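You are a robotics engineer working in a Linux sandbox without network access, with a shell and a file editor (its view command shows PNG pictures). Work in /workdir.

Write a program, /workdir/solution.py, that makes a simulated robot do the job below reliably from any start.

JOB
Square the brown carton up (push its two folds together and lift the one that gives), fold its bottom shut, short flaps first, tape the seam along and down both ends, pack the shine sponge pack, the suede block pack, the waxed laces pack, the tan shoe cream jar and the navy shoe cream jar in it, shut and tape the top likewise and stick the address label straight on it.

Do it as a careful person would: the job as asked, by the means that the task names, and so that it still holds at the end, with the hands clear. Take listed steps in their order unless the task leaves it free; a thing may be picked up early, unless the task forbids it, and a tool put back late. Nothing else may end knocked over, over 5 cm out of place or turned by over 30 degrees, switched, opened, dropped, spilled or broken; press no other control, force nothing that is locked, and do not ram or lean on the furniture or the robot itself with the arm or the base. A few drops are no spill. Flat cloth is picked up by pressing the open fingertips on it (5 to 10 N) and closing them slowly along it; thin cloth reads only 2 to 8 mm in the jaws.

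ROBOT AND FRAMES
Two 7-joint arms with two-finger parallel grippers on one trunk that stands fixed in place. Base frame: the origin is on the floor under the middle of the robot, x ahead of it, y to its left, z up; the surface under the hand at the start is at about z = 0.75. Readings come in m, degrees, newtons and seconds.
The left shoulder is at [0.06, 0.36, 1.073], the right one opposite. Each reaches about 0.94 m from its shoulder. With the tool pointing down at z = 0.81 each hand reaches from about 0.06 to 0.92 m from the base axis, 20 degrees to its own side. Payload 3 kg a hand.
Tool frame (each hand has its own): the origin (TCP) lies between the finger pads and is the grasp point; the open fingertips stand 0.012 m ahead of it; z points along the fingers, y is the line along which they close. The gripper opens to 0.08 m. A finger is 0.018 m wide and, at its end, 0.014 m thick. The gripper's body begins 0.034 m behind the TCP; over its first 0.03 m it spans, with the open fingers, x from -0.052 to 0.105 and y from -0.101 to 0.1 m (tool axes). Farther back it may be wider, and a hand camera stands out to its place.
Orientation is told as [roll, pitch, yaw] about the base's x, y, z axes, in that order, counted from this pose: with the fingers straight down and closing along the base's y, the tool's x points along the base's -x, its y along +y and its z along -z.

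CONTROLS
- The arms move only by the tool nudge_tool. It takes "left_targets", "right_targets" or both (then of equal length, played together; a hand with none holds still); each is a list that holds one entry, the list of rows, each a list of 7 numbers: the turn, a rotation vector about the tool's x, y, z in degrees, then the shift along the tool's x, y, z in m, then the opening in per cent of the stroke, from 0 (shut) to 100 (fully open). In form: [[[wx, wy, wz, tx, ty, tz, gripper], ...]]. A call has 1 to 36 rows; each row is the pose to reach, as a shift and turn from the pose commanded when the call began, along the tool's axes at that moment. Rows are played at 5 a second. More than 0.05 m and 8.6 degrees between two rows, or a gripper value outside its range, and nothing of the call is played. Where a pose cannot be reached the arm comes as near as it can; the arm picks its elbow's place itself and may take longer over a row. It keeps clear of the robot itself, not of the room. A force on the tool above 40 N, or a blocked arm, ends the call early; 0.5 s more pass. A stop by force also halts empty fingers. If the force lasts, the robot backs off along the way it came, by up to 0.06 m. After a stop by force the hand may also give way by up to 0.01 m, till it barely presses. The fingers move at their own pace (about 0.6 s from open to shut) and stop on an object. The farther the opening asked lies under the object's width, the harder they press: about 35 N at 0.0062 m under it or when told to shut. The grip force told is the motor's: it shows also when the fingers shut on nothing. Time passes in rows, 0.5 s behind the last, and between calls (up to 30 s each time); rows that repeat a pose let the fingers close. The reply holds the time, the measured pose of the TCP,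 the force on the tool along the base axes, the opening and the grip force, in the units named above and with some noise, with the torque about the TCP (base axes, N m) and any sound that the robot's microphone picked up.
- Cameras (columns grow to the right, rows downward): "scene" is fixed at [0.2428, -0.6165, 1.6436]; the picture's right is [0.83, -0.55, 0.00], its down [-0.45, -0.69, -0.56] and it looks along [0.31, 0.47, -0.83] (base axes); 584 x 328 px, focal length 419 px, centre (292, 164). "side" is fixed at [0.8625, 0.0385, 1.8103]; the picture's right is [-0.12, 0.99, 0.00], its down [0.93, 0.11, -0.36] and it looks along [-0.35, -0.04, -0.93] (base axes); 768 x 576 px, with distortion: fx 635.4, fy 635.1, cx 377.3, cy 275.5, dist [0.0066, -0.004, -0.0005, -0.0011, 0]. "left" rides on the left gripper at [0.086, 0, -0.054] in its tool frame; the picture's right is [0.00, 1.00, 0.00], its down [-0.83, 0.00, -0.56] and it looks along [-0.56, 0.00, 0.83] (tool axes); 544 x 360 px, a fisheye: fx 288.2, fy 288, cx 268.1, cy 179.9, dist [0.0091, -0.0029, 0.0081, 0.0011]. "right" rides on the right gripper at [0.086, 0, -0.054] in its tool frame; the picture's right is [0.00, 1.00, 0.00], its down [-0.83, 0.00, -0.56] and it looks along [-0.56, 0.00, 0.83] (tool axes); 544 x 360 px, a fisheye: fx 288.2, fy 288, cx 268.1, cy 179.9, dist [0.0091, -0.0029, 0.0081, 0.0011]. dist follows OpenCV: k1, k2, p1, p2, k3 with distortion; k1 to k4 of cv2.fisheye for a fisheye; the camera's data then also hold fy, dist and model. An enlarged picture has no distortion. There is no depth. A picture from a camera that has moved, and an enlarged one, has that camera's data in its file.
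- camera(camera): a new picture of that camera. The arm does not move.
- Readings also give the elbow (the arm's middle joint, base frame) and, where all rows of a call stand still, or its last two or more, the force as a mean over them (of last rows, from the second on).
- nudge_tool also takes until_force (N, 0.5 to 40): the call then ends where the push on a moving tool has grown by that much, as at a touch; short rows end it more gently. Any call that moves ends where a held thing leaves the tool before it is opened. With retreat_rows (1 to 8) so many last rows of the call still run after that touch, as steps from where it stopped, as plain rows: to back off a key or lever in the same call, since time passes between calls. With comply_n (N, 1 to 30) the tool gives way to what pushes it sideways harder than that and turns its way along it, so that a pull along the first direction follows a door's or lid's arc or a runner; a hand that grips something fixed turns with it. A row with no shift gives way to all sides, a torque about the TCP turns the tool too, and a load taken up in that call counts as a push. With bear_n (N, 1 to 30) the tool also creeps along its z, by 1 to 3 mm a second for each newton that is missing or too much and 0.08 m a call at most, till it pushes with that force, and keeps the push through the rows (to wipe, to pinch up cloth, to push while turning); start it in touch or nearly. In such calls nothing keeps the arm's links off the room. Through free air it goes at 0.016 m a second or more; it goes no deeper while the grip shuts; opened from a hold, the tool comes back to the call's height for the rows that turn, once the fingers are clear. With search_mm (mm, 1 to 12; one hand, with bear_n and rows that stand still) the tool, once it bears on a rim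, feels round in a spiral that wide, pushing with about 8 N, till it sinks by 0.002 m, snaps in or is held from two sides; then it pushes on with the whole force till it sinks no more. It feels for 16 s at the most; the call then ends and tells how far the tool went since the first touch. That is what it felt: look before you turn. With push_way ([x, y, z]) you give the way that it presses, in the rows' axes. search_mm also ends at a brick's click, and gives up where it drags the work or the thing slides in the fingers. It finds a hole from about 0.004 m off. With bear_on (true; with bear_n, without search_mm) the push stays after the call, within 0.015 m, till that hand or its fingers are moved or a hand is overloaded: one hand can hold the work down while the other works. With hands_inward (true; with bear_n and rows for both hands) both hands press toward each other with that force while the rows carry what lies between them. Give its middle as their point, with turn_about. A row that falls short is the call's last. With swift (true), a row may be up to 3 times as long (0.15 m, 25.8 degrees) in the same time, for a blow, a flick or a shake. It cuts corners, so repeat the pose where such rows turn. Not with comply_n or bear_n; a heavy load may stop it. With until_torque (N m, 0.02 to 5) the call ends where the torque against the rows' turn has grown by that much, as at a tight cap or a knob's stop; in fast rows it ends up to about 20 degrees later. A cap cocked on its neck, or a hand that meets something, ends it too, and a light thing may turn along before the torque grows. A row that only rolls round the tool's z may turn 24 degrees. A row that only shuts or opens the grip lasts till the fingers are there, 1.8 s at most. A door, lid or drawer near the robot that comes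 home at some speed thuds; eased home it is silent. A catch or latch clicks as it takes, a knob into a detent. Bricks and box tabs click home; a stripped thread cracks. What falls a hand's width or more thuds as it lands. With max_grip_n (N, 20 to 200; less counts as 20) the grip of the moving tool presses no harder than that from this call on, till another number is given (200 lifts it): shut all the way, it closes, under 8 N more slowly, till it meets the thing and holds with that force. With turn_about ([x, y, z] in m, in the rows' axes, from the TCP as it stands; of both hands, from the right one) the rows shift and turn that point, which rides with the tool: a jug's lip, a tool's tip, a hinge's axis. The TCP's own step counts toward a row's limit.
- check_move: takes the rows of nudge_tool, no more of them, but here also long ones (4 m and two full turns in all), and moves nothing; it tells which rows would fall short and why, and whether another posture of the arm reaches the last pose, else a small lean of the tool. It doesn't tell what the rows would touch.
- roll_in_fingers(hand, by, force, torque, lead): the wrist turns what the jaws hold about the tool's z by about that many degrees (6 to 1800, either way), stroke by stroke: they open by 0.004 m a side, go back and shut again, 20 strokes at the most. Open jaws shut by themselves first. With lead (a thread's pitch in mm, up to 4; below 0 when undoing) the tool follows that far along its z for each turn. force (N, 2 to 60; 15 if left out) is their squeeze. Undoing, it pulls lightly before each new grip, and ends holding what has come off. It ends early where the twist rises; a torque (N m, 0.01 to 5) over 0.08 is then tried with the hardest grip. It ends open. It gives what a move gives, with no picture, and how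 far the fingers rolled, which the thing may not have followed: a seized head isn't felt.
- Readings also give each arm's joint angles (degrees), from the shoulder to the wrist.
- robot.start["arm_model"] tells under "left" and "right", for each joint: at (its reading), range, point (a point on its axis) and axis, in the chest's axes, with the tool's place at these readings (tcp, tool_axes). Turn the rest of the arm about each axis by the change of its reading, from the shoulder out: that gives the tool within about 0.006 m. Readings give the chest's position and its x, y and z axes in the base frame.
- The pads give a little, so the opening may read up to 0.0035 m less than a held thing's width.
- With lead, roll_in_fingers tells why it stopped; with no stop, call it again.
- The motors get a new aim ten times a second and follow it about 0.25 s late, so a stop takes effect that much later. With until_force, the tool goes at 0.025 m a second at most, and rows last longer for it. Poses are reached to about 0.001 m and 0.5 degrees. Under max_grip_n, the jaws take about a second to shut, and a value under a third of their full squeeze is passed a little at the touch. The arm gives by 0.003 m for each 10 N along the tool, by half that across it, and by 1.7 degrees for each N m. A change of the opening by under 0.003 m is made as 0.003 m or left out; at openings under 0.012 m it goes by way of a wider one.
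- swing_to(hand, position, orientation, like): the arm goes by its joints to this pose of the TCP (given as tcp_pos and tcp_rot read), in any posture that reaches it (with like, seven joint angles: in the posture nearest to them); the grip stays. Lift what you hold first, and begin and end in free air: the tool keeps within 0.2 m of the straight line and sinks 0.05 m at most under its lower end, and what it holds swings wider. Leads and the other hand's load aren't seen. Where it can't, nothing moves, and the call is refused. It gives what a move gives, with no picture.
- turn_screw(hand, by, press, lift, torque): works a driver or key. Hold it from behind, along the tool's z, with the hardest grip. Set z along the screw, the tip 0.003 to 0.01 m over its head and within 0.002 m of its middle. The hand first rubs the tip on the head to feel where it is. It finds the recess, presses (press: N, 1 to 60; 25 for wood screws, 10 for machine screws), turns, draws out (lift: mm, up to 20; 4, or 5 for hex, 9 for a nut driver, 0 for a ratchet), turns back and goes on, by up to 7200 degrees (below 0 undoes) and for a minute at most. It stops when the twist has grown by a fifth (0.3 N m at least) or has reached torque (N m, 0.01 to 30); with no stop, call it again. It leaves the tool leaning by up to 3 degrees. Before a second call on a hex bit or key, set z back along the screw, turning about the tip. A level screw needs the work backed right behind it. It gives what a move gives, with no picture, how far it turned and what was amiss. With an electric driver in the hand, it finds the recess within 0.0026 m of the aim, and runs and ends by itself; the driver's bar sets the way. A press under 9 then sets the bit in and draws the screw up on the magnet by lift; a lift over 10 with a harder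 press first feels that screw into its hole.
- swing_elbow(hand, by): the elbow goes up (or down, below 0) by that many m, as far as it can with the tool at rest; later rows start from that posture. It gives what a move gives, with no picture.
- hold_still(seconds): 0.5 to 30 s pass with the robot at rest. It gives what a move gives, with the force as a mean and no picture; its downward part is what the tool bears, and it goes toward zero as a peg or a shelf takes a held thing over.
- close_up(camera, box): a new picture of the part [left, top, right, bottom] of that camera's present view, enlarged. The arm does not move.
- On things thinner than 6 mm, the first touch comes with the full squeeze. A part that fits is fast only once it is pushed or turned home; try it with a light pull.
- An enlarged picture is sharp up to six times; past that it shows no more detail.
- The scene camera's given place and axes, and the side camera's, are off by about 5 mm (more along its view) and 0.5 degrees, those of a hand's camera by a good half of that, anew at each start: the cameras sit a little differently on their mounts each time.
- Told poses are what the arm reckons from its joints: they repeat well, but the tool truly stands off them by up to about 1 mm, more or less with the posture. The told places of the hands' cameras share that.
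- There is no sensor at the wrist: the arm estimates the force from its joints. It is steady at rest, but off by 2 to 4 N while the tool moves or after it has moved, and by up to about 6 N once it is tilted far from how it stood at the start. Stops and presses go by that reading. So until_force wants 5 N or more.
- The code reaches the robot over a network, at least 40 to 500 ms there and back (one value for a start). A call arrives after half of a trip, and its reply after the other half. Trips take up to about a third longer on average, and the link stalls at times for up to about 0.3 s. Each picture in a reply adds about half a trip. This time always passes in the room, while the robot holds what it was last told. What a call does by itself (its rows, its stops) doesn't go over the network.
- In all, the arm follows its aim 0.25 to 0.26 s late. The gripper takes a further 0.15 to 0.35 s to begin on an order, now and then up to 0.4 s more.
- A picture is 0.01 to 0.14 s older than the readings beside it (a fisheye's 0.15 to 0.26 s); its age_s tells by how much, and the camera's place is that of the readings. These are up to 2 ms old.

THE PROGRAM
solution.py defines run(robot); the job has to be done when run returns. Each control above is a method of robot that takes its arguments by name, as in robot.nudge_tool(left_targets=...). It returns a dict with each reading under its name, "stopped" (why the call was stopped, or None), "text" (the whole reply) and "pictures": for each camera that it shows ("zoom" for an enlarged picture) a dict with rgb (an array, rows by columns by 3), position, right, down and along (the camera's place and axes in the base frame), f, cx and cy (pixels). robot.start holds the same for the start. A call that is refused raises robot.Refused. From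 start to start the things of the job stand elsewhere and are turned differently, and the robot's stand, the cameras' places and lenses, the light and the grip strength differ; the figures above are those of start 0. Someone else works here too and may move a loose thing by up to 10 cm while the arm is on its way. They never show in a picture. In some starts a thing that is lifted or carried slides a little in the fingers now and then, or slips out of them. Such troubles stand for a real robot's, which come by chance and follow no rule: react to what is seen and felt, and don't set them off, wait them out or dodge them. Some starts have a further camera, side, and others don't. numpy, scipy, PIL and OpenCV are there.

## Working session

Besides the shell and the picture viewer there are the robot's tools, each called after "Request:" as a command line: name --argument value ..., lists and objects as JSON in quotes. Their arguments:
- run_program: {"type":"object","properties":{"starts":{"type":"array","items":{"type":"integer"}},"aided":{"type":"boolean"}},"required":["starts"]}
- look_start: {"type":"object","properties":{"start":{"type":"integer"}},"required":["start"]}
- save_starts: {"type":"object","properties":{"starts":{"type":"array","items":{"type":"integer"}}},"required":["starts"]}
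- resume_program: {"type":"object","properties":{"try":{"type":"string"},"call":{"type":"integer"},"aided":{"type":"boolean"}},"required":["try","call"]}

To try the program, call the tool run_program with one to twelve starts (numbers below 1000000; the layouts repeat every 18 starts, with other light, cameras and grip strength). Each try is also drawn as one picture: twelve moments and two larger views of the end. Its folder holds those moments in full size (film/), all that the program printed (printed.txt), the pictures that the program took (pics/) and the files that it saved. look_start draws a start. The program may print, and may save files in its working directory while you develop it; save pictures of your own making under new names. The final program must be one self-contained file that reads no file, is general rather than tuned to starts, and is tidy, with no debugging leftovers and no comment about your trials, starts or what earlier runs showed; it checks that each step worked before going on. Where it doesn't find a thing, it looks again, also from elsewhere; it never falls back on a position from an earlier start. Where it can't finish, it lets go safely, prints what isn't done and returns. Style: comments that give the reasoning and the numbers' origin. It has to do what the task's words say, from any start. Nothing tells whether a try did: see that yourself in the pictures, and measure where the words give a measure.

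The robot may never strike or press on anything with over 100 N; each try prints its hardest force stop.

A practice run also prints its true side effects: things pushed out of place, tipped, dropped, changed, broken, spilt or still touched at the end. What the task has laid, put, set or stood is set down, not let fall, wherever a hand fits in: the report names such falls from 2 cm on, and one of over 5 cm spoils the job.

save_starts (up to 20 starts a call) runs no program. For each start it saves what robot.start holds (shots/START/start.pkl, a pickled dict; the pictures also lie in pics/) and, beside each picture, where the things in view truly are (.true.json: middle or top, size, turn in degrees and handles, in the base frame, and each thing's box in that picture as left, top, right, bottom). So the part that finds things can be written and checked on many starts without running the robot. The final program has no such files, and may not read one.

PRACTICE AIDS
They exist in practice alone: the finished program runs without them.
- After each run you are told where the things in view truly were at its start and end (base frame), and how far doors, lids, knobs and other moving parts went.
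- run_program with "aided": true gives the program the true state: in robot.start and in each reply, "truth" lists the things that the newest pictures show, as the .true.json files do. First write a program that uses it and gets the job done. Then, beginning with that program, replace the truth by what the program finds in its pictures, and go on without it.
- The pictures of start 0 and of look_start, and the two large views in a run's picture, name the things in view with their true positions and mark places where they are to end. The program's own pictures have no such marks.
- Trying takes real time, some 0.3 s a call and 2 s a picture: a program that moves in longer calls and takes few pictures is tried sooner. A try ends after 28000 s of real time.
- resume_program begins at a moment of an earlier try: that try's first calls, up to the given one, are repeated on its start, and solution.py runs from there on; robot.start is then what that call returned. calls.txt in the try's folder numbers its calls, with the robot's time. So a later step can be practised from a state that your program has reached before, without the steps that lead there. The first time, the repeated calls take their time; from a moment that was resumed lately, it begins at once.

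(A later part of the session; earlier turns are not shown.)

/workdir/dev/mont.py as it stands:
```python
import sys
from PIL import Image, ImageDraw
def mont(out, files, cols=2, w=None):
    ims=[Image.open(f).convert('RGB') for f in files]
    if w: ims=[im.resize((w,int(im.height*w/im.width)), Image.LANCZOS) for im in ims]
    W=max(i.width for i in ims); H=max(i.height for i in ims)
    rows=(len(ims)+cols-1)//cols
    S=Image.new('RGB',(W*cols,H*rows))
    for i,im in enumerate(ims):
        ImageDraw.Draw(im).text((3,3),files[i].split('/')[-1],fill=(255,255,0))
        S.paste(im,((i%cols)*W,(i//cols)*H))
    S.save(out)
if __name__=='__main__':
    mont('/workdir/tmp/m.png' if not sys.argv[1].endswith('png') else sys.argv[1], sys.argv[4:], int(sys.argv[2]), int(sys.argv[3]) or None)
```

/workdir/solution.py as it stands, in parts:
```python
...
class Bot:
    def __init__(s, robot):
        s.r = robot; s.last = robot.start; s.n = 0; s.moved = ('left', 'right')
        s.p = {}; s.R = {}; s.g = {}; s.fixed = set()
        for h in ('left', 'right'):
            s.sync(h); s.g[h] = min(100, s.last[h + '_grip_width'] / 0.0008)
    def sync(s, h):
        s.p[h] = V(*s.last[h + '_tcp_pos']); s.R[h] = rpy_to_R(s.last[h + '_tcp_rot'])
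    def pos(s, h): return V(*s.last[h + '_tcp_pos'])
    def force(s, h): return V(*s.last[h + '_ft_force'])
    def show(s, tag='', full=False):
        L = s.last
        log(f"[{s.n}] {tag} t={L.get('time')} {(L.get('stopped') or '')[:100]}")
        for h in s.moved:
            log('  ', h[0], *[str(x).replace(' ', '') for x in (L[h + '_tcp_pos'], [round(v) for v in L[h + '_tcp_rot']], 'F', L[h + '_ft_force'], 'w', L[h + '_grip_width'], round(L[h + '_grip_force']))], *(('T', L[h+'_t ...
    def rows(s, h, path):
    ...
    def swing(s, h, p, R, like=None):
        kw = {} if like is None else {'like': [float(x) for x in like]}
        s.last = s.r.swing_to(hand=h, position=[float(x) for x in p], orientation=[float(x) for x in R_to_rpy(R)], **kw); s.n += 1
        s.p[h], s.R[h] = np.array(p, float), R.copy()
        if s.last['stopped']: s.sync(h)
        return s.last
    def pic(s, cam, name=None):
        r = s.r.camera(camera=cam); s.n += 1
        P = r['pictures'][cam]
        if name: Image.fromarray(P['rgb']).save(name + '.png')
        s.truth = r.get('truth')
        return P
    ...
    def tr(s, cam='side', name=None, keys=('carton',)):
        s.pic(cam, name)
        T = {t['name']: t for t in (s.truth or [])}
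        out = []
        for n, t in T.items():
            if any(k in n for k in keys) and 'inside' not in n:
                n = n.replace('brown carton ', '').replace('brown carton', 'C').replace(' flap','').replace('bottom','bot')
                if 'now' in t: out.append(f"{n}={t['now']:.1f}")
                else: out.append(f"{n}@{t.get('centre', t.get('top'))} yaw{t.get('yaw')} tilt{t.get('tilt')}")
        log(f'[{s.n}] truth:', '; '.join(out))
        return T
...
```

View /workdir/tmp/a.png

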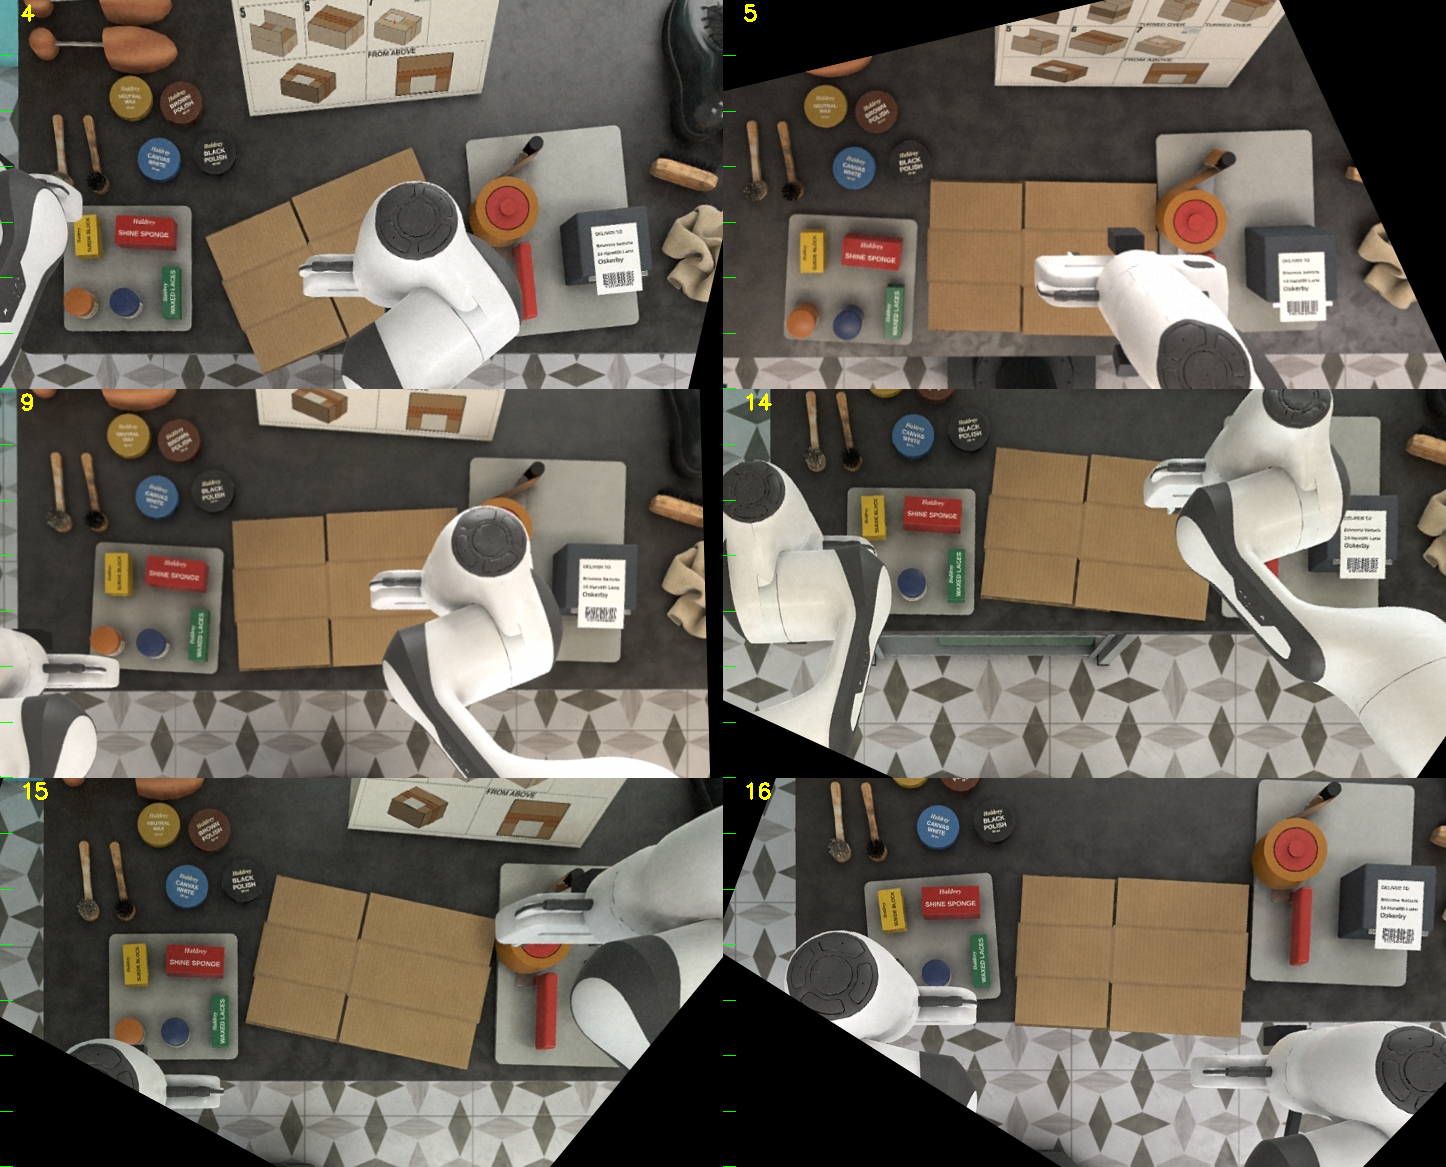

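```bash
mkdir -p /workdir/src; cd /workdir; cat > src/a_core.py <<'E'
import math

import cv2
import numpy as np
from scipy import ndimage, optimize
from scipy.spatial.transform import Rotation


# ---------------------------------------------------------------------------------------------
# Small geometry helpers (metres and degrees, base frame)
# ---------------------------------------------------------------------------------------------

def V(*values):
    return np.array(values, float)


X, Y, Z = np.eye(3)
DOWN = np.diag([-1.0, 1.0, -1.0])       # tool axes at roll = pitch = yaw = 0


def sind(a):
    return math.sin(math.radians(a))


def cosd(a):
    return math.cos(math.radians(a))


def norm(v):
    return float(np.linalg.norm(v))


def unit(v):
    return np.asarray(v, float) / np.linalg.norm(v)


def ramp(v, lo, hi):
    """0 below lo, 1 above hi, linear between."""
    return min(1.0, max(0.0, (v - lo) / (hi - lo)))


def wrap(a, period=360.0):
    return (a + period / 2) % period - period / 2


def heading(yaw):
    return V(cosd(yaw), sind(yaw), 0)


def at(p, z):
    """The point above or below p at height z."""
    return V(p[0], p[1], z)


def rot(axis, deg):
    return Rotation.from_rotvec(unit(axis) * math.radians(deg)).as_matrix()


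def angle_between(A, B):
    return math.degrees(Rotation.from_matrix(A.T @ B).magnitude())


def hand(fingers, camera):
    """Tool axes with the fingers along `fingers` and the camera's side (tool x) toward `camera`."""
    z = unit(fingers)
    x = unit(camera - z * (camera @ z))
    return np.column_stack([x, np.cross(z, x), z])


def leaning(toward, deg):
    """Direction of the fingers when the wrist leans by deg from upright toward `toward`."""
    return -toward * sind(deg) - Z * cosd(deg)


# ---------------------------------------------------------------------------------------------
# The arms
# ---------------------------------------------------------------------------------------------

HANDS = ('left', 'right')
SIDE = {'left': 1, 'right': -1}
SHOULDER = {h: V(0.06, 0.36 * SIDE[h], 1.073) for h in HANDS}
# Link vectors as they follow from robot.start['arm_model']; the left arm reads joints 1, 3, 5, 7 mirrored.
UPPER_ARM, FOREARM, WRIST_TO_TCP = V(0.0825, 0, 0.316), V(-0.0825, 0, 0.384), V(-0.088, 0, 0.2071)
JOINT_SIGN = {'left': V(-1, 1, -1, 1, -1, 1, -1), 'right': np.ones(7)}
JOINT_RANGE = V((-164, 164), (-99, 99), (-164, 164), (6, 174), (-164, 164), (-33, 179), (-209, 119))
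TIP = 0.012             # fingertips ahead of the TCP
FINGER_HALF = 0.009     # half a finger's width (tool x)
FINGER_THICK = 0.014    # a finger's thickness at its end (tool y)


def Ry(a):
    return V((math.cos(a), 0, math.sin(a)), (0, 1, 0), (-math.sin(a), 0, math.cos(a)))


def Rz(a):
    return V((math.cos(a), -math.sin(a), 0), (math.sin(a), math.cos(a), 0), (0, 0, 1))


def postures(h, p, R):
    """Yield (joint angles, swivel) for the postures that reach a pose, by closed-form inverse
    kinematics with joint 7 as the free one. Swivel 0 is elbow up, 90 is elbow out to its side."""
    a, b = norm(UPPER_ARM), norm(FOREARM)
    for q7 in np.arange(-204.0, 115.0, 2.0):
        R6 = R @ Rz(-math.radians(q7) * JOINT_SIGN[h][6])
        reach = p - R6 @ WRIST_TO_TCP - SHOULDER[h]
        cos_elbow = (reach @ reach - a * a - b * b) / (2 * a * b)
        if abs(cos_elbow) > 1:
            continue
        q4 = math.acos(cos_elbow) + math.atan2(UPPER_ARM[0], UPPER_ARM[2]) - math.atan2(FOREARM[0], FOREARM[2])
        in_forearm, in_wrist = Ry(-q4) @ UPPER_ARM + FOREARM, R6.T @ reach
        if abs(in_wrist[1]) > abs(in_forearm[0]):
            continue
        up = unit(Z - unit(reach) * unit(reach)[2])
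        out = -SIDE[h] * np.cross(unit(reach), up)
        for branch in (1, -1):
            x = branch * math.sqrt(in_forearm[0] ** 2 - in_wrist[1] ** 2)
            q5 = math.atan2(0, in_forearm[0]) - math.atan2(in_wrist[1], x)
            q6 = math.atan2(x, in_forearm[2]) - math.atan2(in_wrist[0], in_wrist[2])
            R3 = R6 @ Ry(-q6) @ Rz(-q5) @ Ry(-q4)
            elbow = R3 @ UPPER_ARM
            for s in (1, -1):
                q = [math.atan2(s * R3[1, 2], s * R3[0, 2]), s * math.acos(np.clip(R3[2, 2], -1, 1)),
                     math.atan2(s * R3[2, 1], -s * R3[2, 0]), q4, q5, q6]
                q = np.r_[wrap(np.degrees(q)) * JOINT_SIGN[h][:6], q7]
                if np.all(q > JOINT_RANGE[:, 0] + 4) and np.all(q < JOINT_RANGE[:, 1] - 4) and abs(q[0]) < 125:
                    yield q, math.degrees(math.atan2(elbow @ out, elbow @ up))


class Failed(Exception):
    """A step did not work; the text says what is left undone."""


class Blocked(Failed):
    """A move was stopped or fell short."""


class Rig:
    """Keeps the pose last commanded for each hand and turns base-frame poses into rows."""

    def __init__(self, robot):
        self.robot = robot
        self.last = robot.start
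        self.p, self.R, self.g = {}, {}, {}
        for h in HANDS:
            self.sync(h)
            self.g[h] = min(100.0, self.width(h) / 0.0008)

    def pos(self, h):
        return V(*self.last[h + '_tcp_pos'])

    def axes(self, h):
        return Rotation.from_euler('xyz', self.last[h + '_tcp_rot'], degrees=True).as_matrix() @ DOWN

    def force(self, h):
        return V(*self.last[h + '_ft_force'])

    def torque(self, h):
        return V(*self.last[h + '_torque'])

    def width(self, h):
        return self.last[h + '_grip_width']

    def sync(self, h):
        self.p[h], self.R[h] = self.pos(h), self.axes(h)

    def wait(self, seconds):
        self.last = self.robot.hold_still(seconds=seconds)

    def play(self, paths, **options):
        """One nudge_tool call. Returns why it stopped, which only a guarded move may."""
        rows = {h + '_targets': [[[float(v) for v in np.r_[
            np.degrees(Rotation.from_matrix(self.R[h].T @ R).as_rotvec()), self.R[h].T @ (p - self.p[h]), g]]
            for p, R, g in path]] for h, path in paths.items()}
        self.last = self.robot.nudge_tool(**rows, **options)
        self.moved = tuple(paths)  #D
        stopped = self.last['stopped']
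        short = False
        for h, path in paths.items():
            self.p[h], self.R[h], self.g[h] = path[-1]
            # A loaded arm gives way (0.003 m per 10 N, 1.7 degrees per N m); more than that is a miss.
            miss = norm(self.pos(h) - self.p[h]) - 0.0004 * norm(self.force(h))
            turn_miss = angle_between(self.axes(h), self.R[h]) - 2 * norm(self.torque(h))
            if stopped or 'bear_n' in options:
                self.sync(h)
            elif miss > 0.005 or turn_miss > 3:
                log(f'MISS {h} {miss:.4f} {turn_miss:.1f}', self.last['text'][:300].replace('\n', ' | ')); show(self, 'miss')  #D
                self.sync(h)
                short = short or miss > 0.015 or turn_miss > 6
        if short or (stopped and 'until_force' not in options):
            show(self, 'BLOCKED')  #D
            raise Blocked(f'a move did not get through ({stopped or "it fell short"})')
        return stopped

    def go(self, left=None, right=None, step=0.04, turn=7.0, hold=0, **options):
        """Move one hand or both in step through waypoints (position, axes, opening); None keeps a
        part. step and turn are the most that one row (0.2 s) may do; hold repeats the last row."""
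        ways = {h: w if isinstance(w, list) else [w] for h, w in zip(HANDS, (left, right)) if w is not None}
        now = {h: (self.p[h], self.R[h], self.g[h]) for h in ways}
        paths = {h: [] for h in ways}
        for i in range(max(len(w) for w in ways.values())):
            goal, spin, count = {}, {}, 1
            for h, way in ways.items():
                given = tuple(way[min(i, len(way) - 1)]) + (None, None)
                goal[h] = tuple(old if new is None else new for old, new in zip(now[h], given))
                spin[h] = Rotation.from_matrix(now[h][1].T @ goal[h][1]).as_rotvec()
                count = max(count, math.ceil(norm(goal[h][0] - now[h][0]) / step - 1e-6),
                            math.ceil(math.degrees(norm(spin[h])) / turn - 1e-6))
            for h in ways:
                for k in np.arange(1, count + 1) / count:
                    paths[h].append((now[h][0] + (goal[h][0] - now[h][0]) * k,
                                     now[h][1] @ Rotation.from_rotvec(spin[h] * k).as_matrix(), goal[h][2]))
            now = goal
        for path in paths.values():
            path += path[-1:] * hold
        for first in range(0, len(path), 36):
            stopped = self.play({h: rows[first:first + 36] for h, rows in paths.items()}, **options)
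            if stopped:
                return stopped
        return None

    def swing(self, h, p, R, swivel):
        """Go by the joints, in free air, into the posture with this swivel and the wrist bent the
        usual way: the moves that follow then stay clear of the joints' ends and of a straight wrist."""
        found = list(postures(h, p, R))
        if not found:
            raise Blocked('a pose is out of reach')
        like = min(found, key=lambda f: abs(f[1] - swivel) + 2 * max(0, 15 - f[0][5]) + 0.05 * abs(f[0][0]))[0]
        rpy = Rotation.from_matrix(R @ DOWN.T).as_euler('xyz', degrees=True)
        self.last = self.robot.swing_to(hand=h, position=p.tolist(), orientation=rpy.tolist(), like=like.tolist())
        self.moved = (h,)  #D
        self.p[h], self.R[h] = p, R
        if self.last['stopped'] or norm(self.pos(h) - p) > 0.01:
            self.sync(h)
            show(self, 'SWING')  #D
            raise Blocked('a swing did not get through')

    def picture(self, camera):
        reply = self.robot.camera(camera=camera)
        self.truth = reply.get('truth')  #D
        return reply['pictures'][camera]

E
cat > src/dbg.py <<'E'
from PIL import Image
LOG = open('log.txt', 'w')
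def log(*a): print(*a, file=LOG, flush=True)
def swivel_of(b, h):
    q = np.radians(b.last[h + '_joint angles']) * JOINT_SIGN[h]
    R3 = Rz(q[0]) @ Ry(q[1]) @ Rz(q[2]); e = R3 @ UPPER_ARM; d = unit(e + R3 @ Ry(q[3]) @ FOREARM)
    up = unit(Z - d * d[2]); return math.degrees(math.atan2(e @ (-SIDE[h] * np.cross(d, up)), e @ up))
def show(b, tag='', hands=None):
    L = b.last; s = f"[{b.robot.n}] {tag} t={L.get('time')} {(L.get('stopped') or '')[:90]}"
    for h in hands or getattr(b, 'moved', HANDS):
        s += '\n    ' + ' '.join(str(x).replace(' ', '') for x in (h[0], [round(v, 3) for v in L[h + '_tcp_pos']], [round(v) for v in L[h + '_tcp_rot']], 'F', [round(v) for v in L[h + '_ft_force']], 'T', [round(v, 1) for v in L[h + '_torque']], 'w', L[h + '_grip_width'], 'q', [round(v) for v in L[h + '_joint angles']], 'sw', round(swivel_of(b, h))))
    log(s)
def save(P, name): Image.fromarray(P['rgb'] if isinstance(P, dict) else P).save(name + '.png')
class Counted:
    def __init__(s, r): s._r = r; s.n = 0; s.start = r.start; s.Refused = r.Refused
    def __getattr__(s, k):
        f = getattr(s._r, k)
        def call(**kw):
            s.n += 1; return f(**kw)
        return call
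def truth(b, cams=('side',), name=None, keys=('carton',)):
    T = {}
    for c in cams:
        try: P = b.picture(c)
        except b.robot.Refused: P = b.picture('scene')
        if name: save(P, name + ('' if c == cams[0] else '_' + c))
        T.update({t['name']: t for t in b.truth or []})
    out = []
    for n, t in T.items():
        if any(k in n for k in keys) and 'leaflet' not in n:
            n = n.replace('brown carton ', '').replace('brown carton', 'C').replace(' flap', '').replace('bottom', 'bot')
            out.append(f"{n}={t['now']:.0f}" if 'now' in t else f"{n}@{t.get('centre', t.get('top'))} y{t.get('yaw')} t{t.get('tilt')}".replace(', ', ','))
    log(f'[{b.robot.n}] truth:', '; '.join(out))
    return T
def zoom_at(b, cam, X0, size, name):
    P = b.picture(cam); d = X0 - P['position']; c = d @ P['along']
    u, v = P['cx'] + P['f'] * (d @ P['right']) / c, P['cy'] + P['f'] * (d @ P['down']) / c; r = size * P['f'] / c / 2
    H, W = P['rgb'].shape[:2]
    save(b.robot.close_up(camera=cam, box=[int(x) for x in (max(0, u - r), max(0, v - r * 0.75), min(W, u + r), min(H, v + r * 0.75))])['pictures']['zoom'], name)
def run(robot):
    b = Rig(Counted(robot))
    try: main(b)
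    except (Failed, robot.Refused) as e:
        log('ABORT', repr(e)); print('ABORT', e); truth(b, ('side', 'scene'), 'abort')
E
cat > src/c_job.py <<'E'
TABLE = 0.75
FLAT_LEN = 0.41
PARK = {h: V(0.46, 0.40 * SIDE[h], 1.15) for h in HANDS}


def park(b, h, R=DOWN, swivel=45):
    b.swing(h, PARK[h], R, swivel)


def slide_flat(b, c, yaw, to):
    """c: middle of the flat"""
    def poses(c, yaw, z):
        f, e = heading(yaw), heading(yaw + 90)
        R = hand(leaning(-f, 18), -f)
        return {h: (at(c + f * 0.075 + e * 0.135 * SIDE[h], z) - R @ V(FINGER_HALF, 0, TIP), R, 30) for h in HANDS}
    b.go(**poses(c, yaw, TABLE + 0.12))
    b.go(**poses(c, yaw, TABLE + 0.017), step=0.02); show(b, 'near')
    down = [float(v) for v in b.R['left'].T @ -Z]
    b.go(left=(None,), right=(None,), hold=8, bear_n=8, push_way=down); show(b, 'bear')
    z = np.mean([(b.p[h] + b.R[h] @ V(FINGER_HALF, 0, TIP))[2] for h in HANDS])
    b.go(**poses(to, 0, z), step=0.008, turn=2, bear_n=8, push_way=down); show(b, 'slid')
    b.go(**{h: (b.p[h] + Z * 0.12,) for h in HANDS})


def open_tube(b, x, y_left, x_end, top=106):
    UP = hand(-Z, Y)
    def poses(th, shift):
        xx = x + (x_end - x) * ramp(th, 60, 95)
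        tipL = V(xx, y_left - shift, TABLE + 0.002 + 0.009 * ramp(th, 46, 70))
        RL = rot(X, -max(0, th - 87)) @ UP
        n = Y * sind(th) + Z * cosd(th)
        corner = V(xx, tipL[1], TABLE + 0.004)
        if th > 40:
            gap = max((corner + n * 0.004 - q) @ n for q in (tipL, tipL + RL @ V(-0.043, 0, -0.052)))
            corner = corner - Y * gap / sind(th)
        else: corner = corner - Y * 0.004 * th / 40
        fold = corner - Y * (0.24 + 0.17 * cosd(th) + 0.004 * sind(th)) + Z * (0.17 * sind(th) - 0.004 * cosd(th))
        squeeze = 0.0127 - 0.0127 * ramp(th, 10, 55)
        tipR = fold + Y * (squeeze - 0.014 * max(0, math.tan(math.radians(th - 90)) if th > 90 else 0)) - Z * (0.002 + 0.012 * ramp(th, 46, 70))
        tipR[2] = max(tipR[2], TABLE + 0.0095 + 0.002 * (th - 2))if th < 6 else tipR[2]
        return (tipL - RL @ V(-FINGER_HALF, 0, TIP), RL), (tipR - UP @ V(FINGER_HALF, 0, TIP), UP)
    pl = V(x, y_left + 0.009 + 0.006, TABLE + 0.014); pr = V(x, y_left - 0.41 - 0.009 - 0.006, TABLE + 0.0215)
    b.go(left=(pl + Z * 0.14, UP, 60), right=(pr + Z * 0.14, UP, 60))
    b.go(left=(pl,), right=(pr,), step=0.02); show(b, 'down')
    b.go(right=(pr + Y * 0.012,), step=0.004); show(b, 'near')
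    y_left += 0.006
    L, R = poses(2, 0)
    b.go(left=L, right=R, step=0.002, hold=1); show(b, 'squeeze')
    for ths in (np.r_[2.7:6:0.7, 6:30:1.6], np.arange(30, 70, 1.5), np.arange(70, top + 0.1, 1.5)):
        S = [poses(t, 0.1 * ramp(t, 45, 90)) for t in ths]
        b.go(left=[s[0] for s in S], right=[s[1] for s in S]); show(b, f'{ths[-1]:.0f}')
        truth(b, keys=('left wall',))
    b.wait(6)
    p = b.p['right']
    b.go(left=(b.p['left'] + Z * 0.03 + Y * 0.02, UP), right=(p - Y * 0.03,), step=0.006)
    b.go(right=[(p - Y * 0.18,)], step=0.008); show(b, 'back')
    b.go(left=[(b.p['left'] + Y * 0.005 + Z * 0.02,), (b.p['left'] + Y * 0.02 + Z * 0.25,)], right=[(b.p['right'] - Y * 0.01,), (b.p['right'] + Z * 0.15,)])
E
cat > src/t_truth.py <<'E'
def true_flat(T):
    t = T['brown carton inside']; yaw = t['yaw'] + 90
    return at(V(*t['top']) + heading(yaw) * 0.0445 - heading(yaw + 90) * 0.085, TABLE), yaw
def true_scene(T):
    L = T['address label']; yaw = L['yaw'] + 90; f, e = heading(yaw), heading(yaw + 90)
    gb = V(*L['centre']) + 0.0752 * f + 0.0719 * e
    handle = V(*L['centre']) - 0.019 * f + 0.14 * e
    O = T['order board']; y2 = O['yaw'] + 90
    x = handle[0] - 0.04
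    right = max((gb + 0.14 * e + f * s)[1] for s in (-0.17, x + 0.135 - gb[0]))
    left = (V(*O['centre']) - 0.115 * heading(y2 + 90) + heading(y2) * (x - O['centre'][0]))[1]
    return handle, yaw, right, left
E
cat > src/m1.py <<'E'
def main(b):
    for h in HANDS: park(b, h); show(b, 'park')
    T = truth(b, ('side', 'scene'))
    c, yaw = true_flat(T); handle, gyaw, right, left = true_scene(T); log('flat', c, yaw, handle, right, left)
    slack = left - right - FLAT_LEN
    to = V(handle[0] - 0.04, right + FLAT_LEN / 2 + max(0.003, (slack - 0.034) / 2), TABLE)
    slide_flat(b, c, yaw, to)
    for h in HANDS: park(b, h, hand(-Z, Y)); show(b, 'park')
    c, yaw = true_flat(truth(b, ('side', 'scene'), 'slid')); log('to', to, 'is', c, yaw)
    open_tube(b, c[0], c[1] + FLAT_LEN / 2, max(c[0], 0.6))
    truth(b, ('side', 'scene'), 'open')
E
cat > dev/b.sh <<'E'
#!/bin/bash
cd /workdir; cat src/a_core.py src/b_see.py src/c_job.py src/dbg.py src/t_truth.py src/$1.py > solution.py 2>/dev/null; python3 -m py_compile solution.py && echo built $1
E
chmod +x dev/b.sh; touch src/b_see.py; dev/b.sh m1
cat > dev/logs.sh <<'E'
#!/bin/bash
# usage: logs.sh nruns [pic...]  : tails of the last n runs' logs, montage of the named pictures
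cd /workdir; n=$1; shift; F=""
for R in $(ls -d runs/* | sort -V | tail -$n); do echo "== $R"; grep -E "${G:-.}" $R/log.txt | cut -c1-${W:-220} | tail -${N:-60}; for p in "$@"; do for q in $R/$p.png; do [ -f $q ] && F="$F $q"; done; done; done
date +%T; [ -n "$F" ] && python3 dev/mont.py tmp/a.png ${C:-3} ${PW:-480} $F
E
chmod +x dev/logs.sh
```

```text
built m1
```

Request:
run_program --starts '[4,14]' --aided true

```text
start 4: the program ran to its end; ended at 50 s after 24 calls; force stops 1, the hardest at 42 N; side effects: carton right is still touched; carton back is still touched; carton left is still touched; picture: runs/037_start4/film.png
truly, at the start (base frame, m): brown carton middle [0.486, 0.07, 0.752], turned -67.0 degrees; shine sponge pack middle [0.565, 0.33, 0.777], turned -93.0 degrees; brown carton inside top [0.445, 0.052, 0.838], turned -67.0 degrees; suede block pack middle [0.56, 0.435, 0.772], turned 3.0 degrees; waxed laces pack middle [0.46, 0.287, 0.77], turned 0.0 degrees; tan shoe cream jar middle [0.44, 0.445, 0.779], turned -90.0 degrees; navy shoe cream jar middle [0.44, 0.365, 0.779], turned -90.0 degrees; address label middle [0.505, -0.476, 0.834], turned -84.0 degrees; order board middle [0.508, 0.37, 0.754], turned -90.0 degrees; brown carton back bottom flap middle [0.465, -0.123, 0.762], turned to 0.0 degrees (shut 90.0, open 0.0); brown carton front bottom flap middle [0.399, 0.033, 0.752], turned to 0.0 degrees (shut 90.0, open 0.0); brown carton left bottom flap middle [0.389, 0.067, 0.759], turned to 0.0 degrees (shut 90.0, open 0.0); brown carton right bottom flap middle [0.482, -0.154, 0.755], turned to -0.0 degrees (shut 90.0, open 0.0); black polish dauber middle [0.712, 0.43, 0.764], turned 10.0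 degrees; brown carton back wall middle [0.552, -0.087, 0.762], turned to 178.0 degrees (shut 90.0, open 0.0); white-bristled dauber middle [0.713, 0.49, 0.764], turned 5.0 degrees
truly, at the end (base frame, m): brown carton middle [0.601, -0.045, 0.752], turned -90.0 degrees; shine sponge pack middle [0.565, 0.33, 0.777], turned -93.0 degrees; brown carton inside top [0.557, -0.046, 0.838], turned -90.0 degrees; suede block pack middle [0.56, 0.435, 0.772], turned 3.0 degrees; waxed laces pack middle [0.46, 0.287, 0.77], turned 0.0 degrees; tan shoe cream jar middle [0.44, 0.445, 0.779], turned -90.0 degrees; navy shoe cream jar middle [0.44, 0.365, 0.779], turned -90.0 degrees; address label middle [0.505, -0.476, 0.834], turned -84.0 degrees; brown carton left wall middle [0.6, 0.08, 0.839], turned to 92.3 degrees (shut 90.0, open 0.0); brown carton right wall middle [0.602, -0.164, 0.839], turned to 92.3 degrees (shut 90.0, open 0.0); brown carton left top flap middle [0.69, 0.08, 0.839], turned to 0.3 degrees (shut 90.0, open 0.0); brown carton left bottom flap middle [0.51, 0.079, 0.839], turned to 0.0 degrees (shut 90.0, open 0.0); brown carton back wall middle [0.601, -0.038, 0.925], turned to 87.8 degrees (shut 90.0, open 0.0); brown carton right top flap middle [0.692, -0.163, 0.838], turned to -0.0 degrees (shut 90.0, open 0.0); brown carton right bottom flap middle [0.512, -0.164, 0.838], turned to -0.0 degrees (shut 90.0, open 0.0); black polish lid middle [0.71, 0.21, 0.764], turned -80.0 degrees
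truly, parts that move: brown carton back bottom flap turns from 90 (shut) to 0 (open) degrees: 0 at the start, 0 to 0 on the way, 0 at the end; brown carton front bottom flap turns from 90 (shut) to 0 (open) degrees: 0 at the start, 0 to 0 on the way, 0 at the end; brown carton left bottom flap turns from 90 (shut) to 0 (open) degrees: 0 at the start, 0 to 0 on the way, 0 at the end; brown carton right bottom flap turns from 90 (shut) to 0 (open) degrees: -0 at the start, -0 to -0 on the way, -0 at the end; brown carton back wall turns from 90 (shut) to 0 (open) degrees: 178 at the start, 87.7 to 178 on the way, 87.8 at the end; brown carton left wall turns from 90 (shut) to 0 (open) degrees: 2 at the start, 2 to 92.3 on the way, 92.3 at the end; brown carton back top flap turns from 90 (shut) to 0 (open) degrees: 0 at the start, 0 to 0.4 on the way, 0.4 at the end; brown carton front top flap turns from 90 (shut) to 0 (open) degrees: 0 at the start, 0 to 0.1 on the way, 0 at the end
ABORT a move did not get through (stopped in row 25 (right hand): the force on the tool passed its limit at 42 N (the readings are from after the stop); the commanded pose is now the measured one)

start 14: the program crashed; ended at 5 s after 4 calls; force stops 0; side effects: none; picture: runs/037_start14/film.png
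truly, at the start (base frame, m): brown carton middle [0.738, 0.008, 0.752], turned -96.0 degrees; shine sponge pack middle [0.755, 0.224, 0.777], turned -94.0 degrees; brown carton inside top [0.694, 0.013, 0.838], turned -96.0 degrees; suede block pack middle [0.751, 0.329, 0.772], turned 2.0 degrees; waxed laces pack middle [0.65, 0.183, 0.77], turned -1.0 degrees; tan shoe cream jar middle [0.632, 0.341, 0.779], turned -91.0 degrees; navy shoe cream jar middle [0.631, 0.261, 0.779], turned -91.0 degrees; address label middle [0.683, -0.507, 0.834], turned -91.0 degrees; brown carton back bottom flap middle [0.627, -0.15, 0.762], turned to 0.0 degrees (shut 90.0, open 0.0); brown carton back wall middle [0.72, -0.16, 0.762], turned to 178.0 degrees (shut 90.0, open 0.0); brown carton back top flap middle [0.814, -0.17, 0.762], turned to 0.0 degrees (shut 90.0, open 0.0); red tape gun middle [0.758, -0.35, 0.788], turned -1.0 degrees; brown carton front bottom flap middle [0.645, 0.019, 0.752], turned to 0.0 degrees (shut 90.0, open 0.0); order board middle [0.698, 0.265, 0.754], turned -91.0 degrees; brown carton left bottom flap middle [0.653, 0.053, 0.759], turned to 0.0 degrees (shut 90.0, open 0.0); brown carton left wall middle [0.742, 0.043, 0.759], turned to 2.0 degrees (shut 90.0, open 0.0)
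truly, at the end (base frame, m): brown carton middle [0.738, 0.008, 0.752], turned -96.0 degrees; shine sponge pack middle [0.755, 0.224, 0.777], turned -94.0 degrees; brown carton inside top [0.694, 0.013, 0.838], turned -96.0 degrees; suede block pack middle [0.751, 0.329, 0.772], turned 2.0 degrees; waxed laces pack middle [0.65, 0.183, 0.77], turned -1.0 degrees; tan shoe cream jar middle [0.632, 0.341, 0.779], turned -91.0 degrees; navy shoe cream jar middle [0.631, 0.261, 0.779], turned -91.0 degrees; address label middle [0.683, -0.507, 0.834], turned -91.0 degrees; label feeder middle [0.709, -0.507, 0.796], turned -91.0 degrees
truly, parts that move: brown carton back bottom flap turns from 90 (shut) to 0 (open) degrees: 0 at the start, 0 to 0 on the way, 0 at the end; brown carton back wall turns from 90 (shut) to 0 (open) degrees: 178 at the start, 178 to 178 on the way, 178 at the end; brown carton back top flap turns from 90 (shut) to 0 (open) degrees: 0 at the start, 0 to 0 on the way, 0 at the end; brown carton front bottom flap turns from 90 (shut) to 0 (open) degrees: 0 at the start, 0 to 0 on the way, 0 at the end; brown carton left bottom flap turns from 90 (shut) to 0 (open) degrees: 0 at the start, 0 to 0 on the way, 0 at the end; brown carton left wall turns from 90 (shut) to 0 (open) degrees: 2 at the start, 2 to 2 on the way, 2 at the end; brown carton front top flap turns from 90 (shut) to 0 (open) degrees: 0 at the start, 0 to 0 on the way, 0 at the end
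Traceback (most recent call last):
  File "solution.py", line 340, in run
    try: main(b)
         ~~~~^^^
  File "solution.py", line 358, in main
    c, yaw = true_flat(T); handle, gyaw, right, left = true_scene(T); log('flat', c, yaw, handle, right, left)
                                                       ~~~~~~~~~~^^^
  File "solution.py", line 350, in true_scene
    O = T['order board']; y2 = O['yaw'] + 90
        ~^^^^^^^^^^^^^^^
KeyError: 'order board'
```

```bash
cd /workdir; C=2 dev/logs.sh 2 slid open abort
```

```text
== runs/037_start4
[1] park t=2.7 
    l [0.46,0.4,1.15] [0,0,0] F [-1,2,1] T [-0.2,-0.0,0.1] w 0.0799 q [57,-47,-48,133,-33,84,24] sw 46
[2] park t=5.1 
    r [0.46,-0.4,1.149] [0,0,0] F [-1,1,-1] T [-0.1,0.0,0.1] w 0.0799 q [58,-47,-48,133,-33,84,25] sw 46
[4] truth: C@[0.486,0.07,0.752] y-67.0 t0; inside@[0.445,0.052,0.838] y-67.0 tNone
flat [ 0.51917461 -0.00885538  0.75      ] 23.0 [ 0.4714701  -0.33875298  0.834     ] -0.25800678075583855 0.255
[6] near t=10.2 
    l [0.54,0.146,0.781] [0,-18,23] F [0,0,2] T [0.0,0.1,0.1] w 0.0244 q [60,32,-30,137,6,4,53] sw -16
    r [0.646,-0.101,0.781] [0,-18,23] F [0,1,0] T [-0.0,-0.1,0.1] w 0.0244 q [152,-59,-128,110,-85,36,52] sw 44
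[7] bear t=12.6 
    l [0.54,0.146,0.774] [0,-18,23] F [-2,2,7] T [-0.2,-0.0,0.1] w 0.0241 q [59,33,-29,137,6,3,53] sw -16
    r [0.646,-0.102,0.777] [0,-18,23] F [1,0,8] T [0.0,-0.1,0.1] w 0.0242 q [152,-60,-128,110,-86,35,53] sw 44
[8] slid t=16.9 
    l [0.511,0.116,0.774] [0,-18,0] F [0,1,8] T [-0.1,0.0,-0.1] w 0.0244 q [52,30,-21,141,-4,-5,39] sw -11
    r [0.511,-0.152,0.777] [0,-18,0] F [0,2,9] T [0.1,-0.1,-0.0] w 0.0244 q [142,-45,-125,135,-100,36,97] sw 36
[10] park t=21.6 
    l [0.46,0.401,1.15] [0,0,-90] F [1,2,1] T [-0.0,-0.0,0.0] w 0.0244 q [54,-45,-46,134,-31,82,-68] sw 42
[11] park t=24.4 
    r [0.46,-0.4,1.15] [0,0,-90] F [0,0,0] T [0.2,0.0,0.1] w 0.0244 q [54,-45,-46,134,-31,82,113] sw 43
[13] truth: C@[0.432,0.067,0.752] y-90.0 t0; inside@[0.387,0.067,0.838] y-90.0 tNone
to [ 0.4314701  -0.01850339  0.75      ] is [ 0.4315 -0.018   0.75  ] 0.0
[15] down t=29.1 
    l [0.432,0.201,0.764] [0,0,-90] F [-1,0,1] T [0.1,-0.1,0.1] w 0.0484 q [64,25,-30,148,54,16,-106] sw -13
    r [0.431,-0.238,0.771] [0,0,-90] F [1,1,-2] T [-0.2,0.1,0.2] w 0.0484 q [38,19,-13,154,29,9,87] sw -4
[16] near t=30.3 
    r [0.431,-0.226,0.771] [0,0,-90] F [1,1,-2] T [-0.2,-0.1,0.1] w 0.0484 q [40,19,-13,153,28,9,89] sw -4
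[17] squeeze t=32.5 
    l [0.431,0.208,0.764] [0,0,-90] F [-1,16,2] T [0.1,-0.2,-0.1] w 0.0484 q [64,25,-31,149,53,16,-107] sw -13
    r [0.431,-0.22,0.771] [0,0,-90] F [1,-17,4] T [-0.1,-0.1,0.3] w 0.0484 q [42,19,-14,153,28,10,91] sw -5
[18] 28 t=37.1 
    l [0.432,0.205,0.764] [0,0,-90] F [-1,9,2] T [0.1,-0.2,-0.0] w 0.0484 q [64,25,-31,149,54,16,-106] sw -13
    r [0.431,-0.205,0.841] [0,0,-90] F [0,-10,2] T [0.1,-0.2,0.1] w 0.0484 q [53,5,-29,156,7,20,108] sw -3
[19] truth: left wall=26
[20] 69 t=43.2 
    l [0.475,0.151,0.774] [0,-1,-90] F [-3,9,5] T [-0.6,-0.2,-0.0] w 0.0484 q [68,29,-34,139,48,22,-98] sw -16
    r [0.475,-0.201,0.91] [0,0,-90] F [-1,-8,1] T [-0.2,-0.1,0.2] w 0.0484 q [51,-2,-30,148,-1,34,112] sw 1
[21] truth: left wall=58
[22] BLOCKED t=49.1 stopped in row 25 (right hand): the force on the tool passed its limit at 42 N (the readin
    l [0.602,0.114,0.771] [1,-21,-90] F [-2,7,3] T [-0.4,-0.2,0.0] w 0.0484 q [42,38,-19,115,64,34,-118] sw -12
    r [0.602,-0.168,0.935] [0,1,-90] F [-1,-2,6] T [-0.1,-0.1,0.2] w 0.0484 q [48,17,-30,121,13,45,100] sw -8
ABORT Blocked('a move did not get through (stopped in row 25 (right hand): the force on the tool passed its limit at 42 N (the readings are from after the stop); the commanded pose is now the measured one)')
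[24] truth: C@[0.601,-0.045,0.752] y-90.0 t0; inside@[0.557,-0.046,0.838] y-90.0 tNone; left wall=92; right wall=92; left top=0; left bot=0; back wall=88; right top=-0; right bot=-0
== runs/037_start14
[1] park t=2.5 
    l [0.461,0.4,1.15] [0,0,0] F [0,0,1] T [0.0,0.1,0.0] w 0.0799 q [58,-47,-48,133,-33,84,25] sw 46
[2] park t=5.0 
    r [0.46,-0.4,1.15] [0,0,0] F [-1,2,0] T [0.0,-0.0,0.1] w 0.0799 q [58,-47,-48,133,-33,84,25] sw 46
[4] truth: C@[0.738,0.008,0.752] y-96.0 t0; inside@[0.694,0.013,0.838] y-96.0 tNone
09:07:27
```

```bash
cd /workdir; cut -c1-160 runs/018_*/log.txt | tail -22; python3 dev/mont.py tmp/a.png 2 700 runs/037_start4/abort.png runs/037_start4/abort_scene.png
```

```text
[8] near t=17.0 
   l [0.4256,0.19,0.7643] [0,0,-90] F [-0.1,1.3,2.2] w 0.048 0
   r [0.4257,-0.2407,0.7659] [0,0,-90] F [0.6,-0.6,2.9] w 0.048 0
[9] squeeze t=19.7 
   l [0.4256,0.1955,0.7642] [0,0,-90] F [0.5,17.9,4.7] w 0.048 0
   r [0.4251,-0.2316,0.766] [0,0,-90] F [0.4,-19.7,3.4] w 0.048 0
[10] 28 t=24.5 
   l [0.4255,0.1929,0.7639] [0,0,-90] F [-0.3,9.3,3.3] w 0.048 0
   r [0.4252,-0.2164,0.841] [0,0,-90] F [1.2,-8.9,1.1] w 0.048 1
[11] truth: left wall=28.4
[12] 69 t=31.2 
   l [0.4709,0.1233,0.7692] [0,-19,-90] F [-1.7,2.7,0.1] w 0.048 0
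   r [0.4708,-0.2041,0.9098] [0,0,-90] F [1.4,-1.7,2.3] w 0.048 0
[13] truth: left wall=70.7
[14] 106 t=37.7 
   l [0.5999,0.1245,0.7691] [0,-20,-90] F [0.6,2.5,0.0] w 0.048 0
   r [0.5997,-0.1463,0.9167] [0,0,-90] F [1.8,-4.8,2.5] w 0.048 0
[15] truth: left wall=103.8
[16] back t=51.9 
   r [0.6,-0.326,0.9164] [0,0,-90] F [1.8,-0.4,0.2] w 0.048 0
[18] truth: C@[0.596, -0.026, 0.752] yaw-90.0 tilt0; left wall=45.5; left top=0.0; left bot=0.0; back wall=134.5; back top=0.4; back bot=0.0
[19] truth: C@[0.596, -0.026, 0.752] yaw-90.0 tilt0; left wall=45.5; left top=0.0; left bot=0.0; back wall=134.5; back top=0.4; back bot=0.0; right wall=45.5
```

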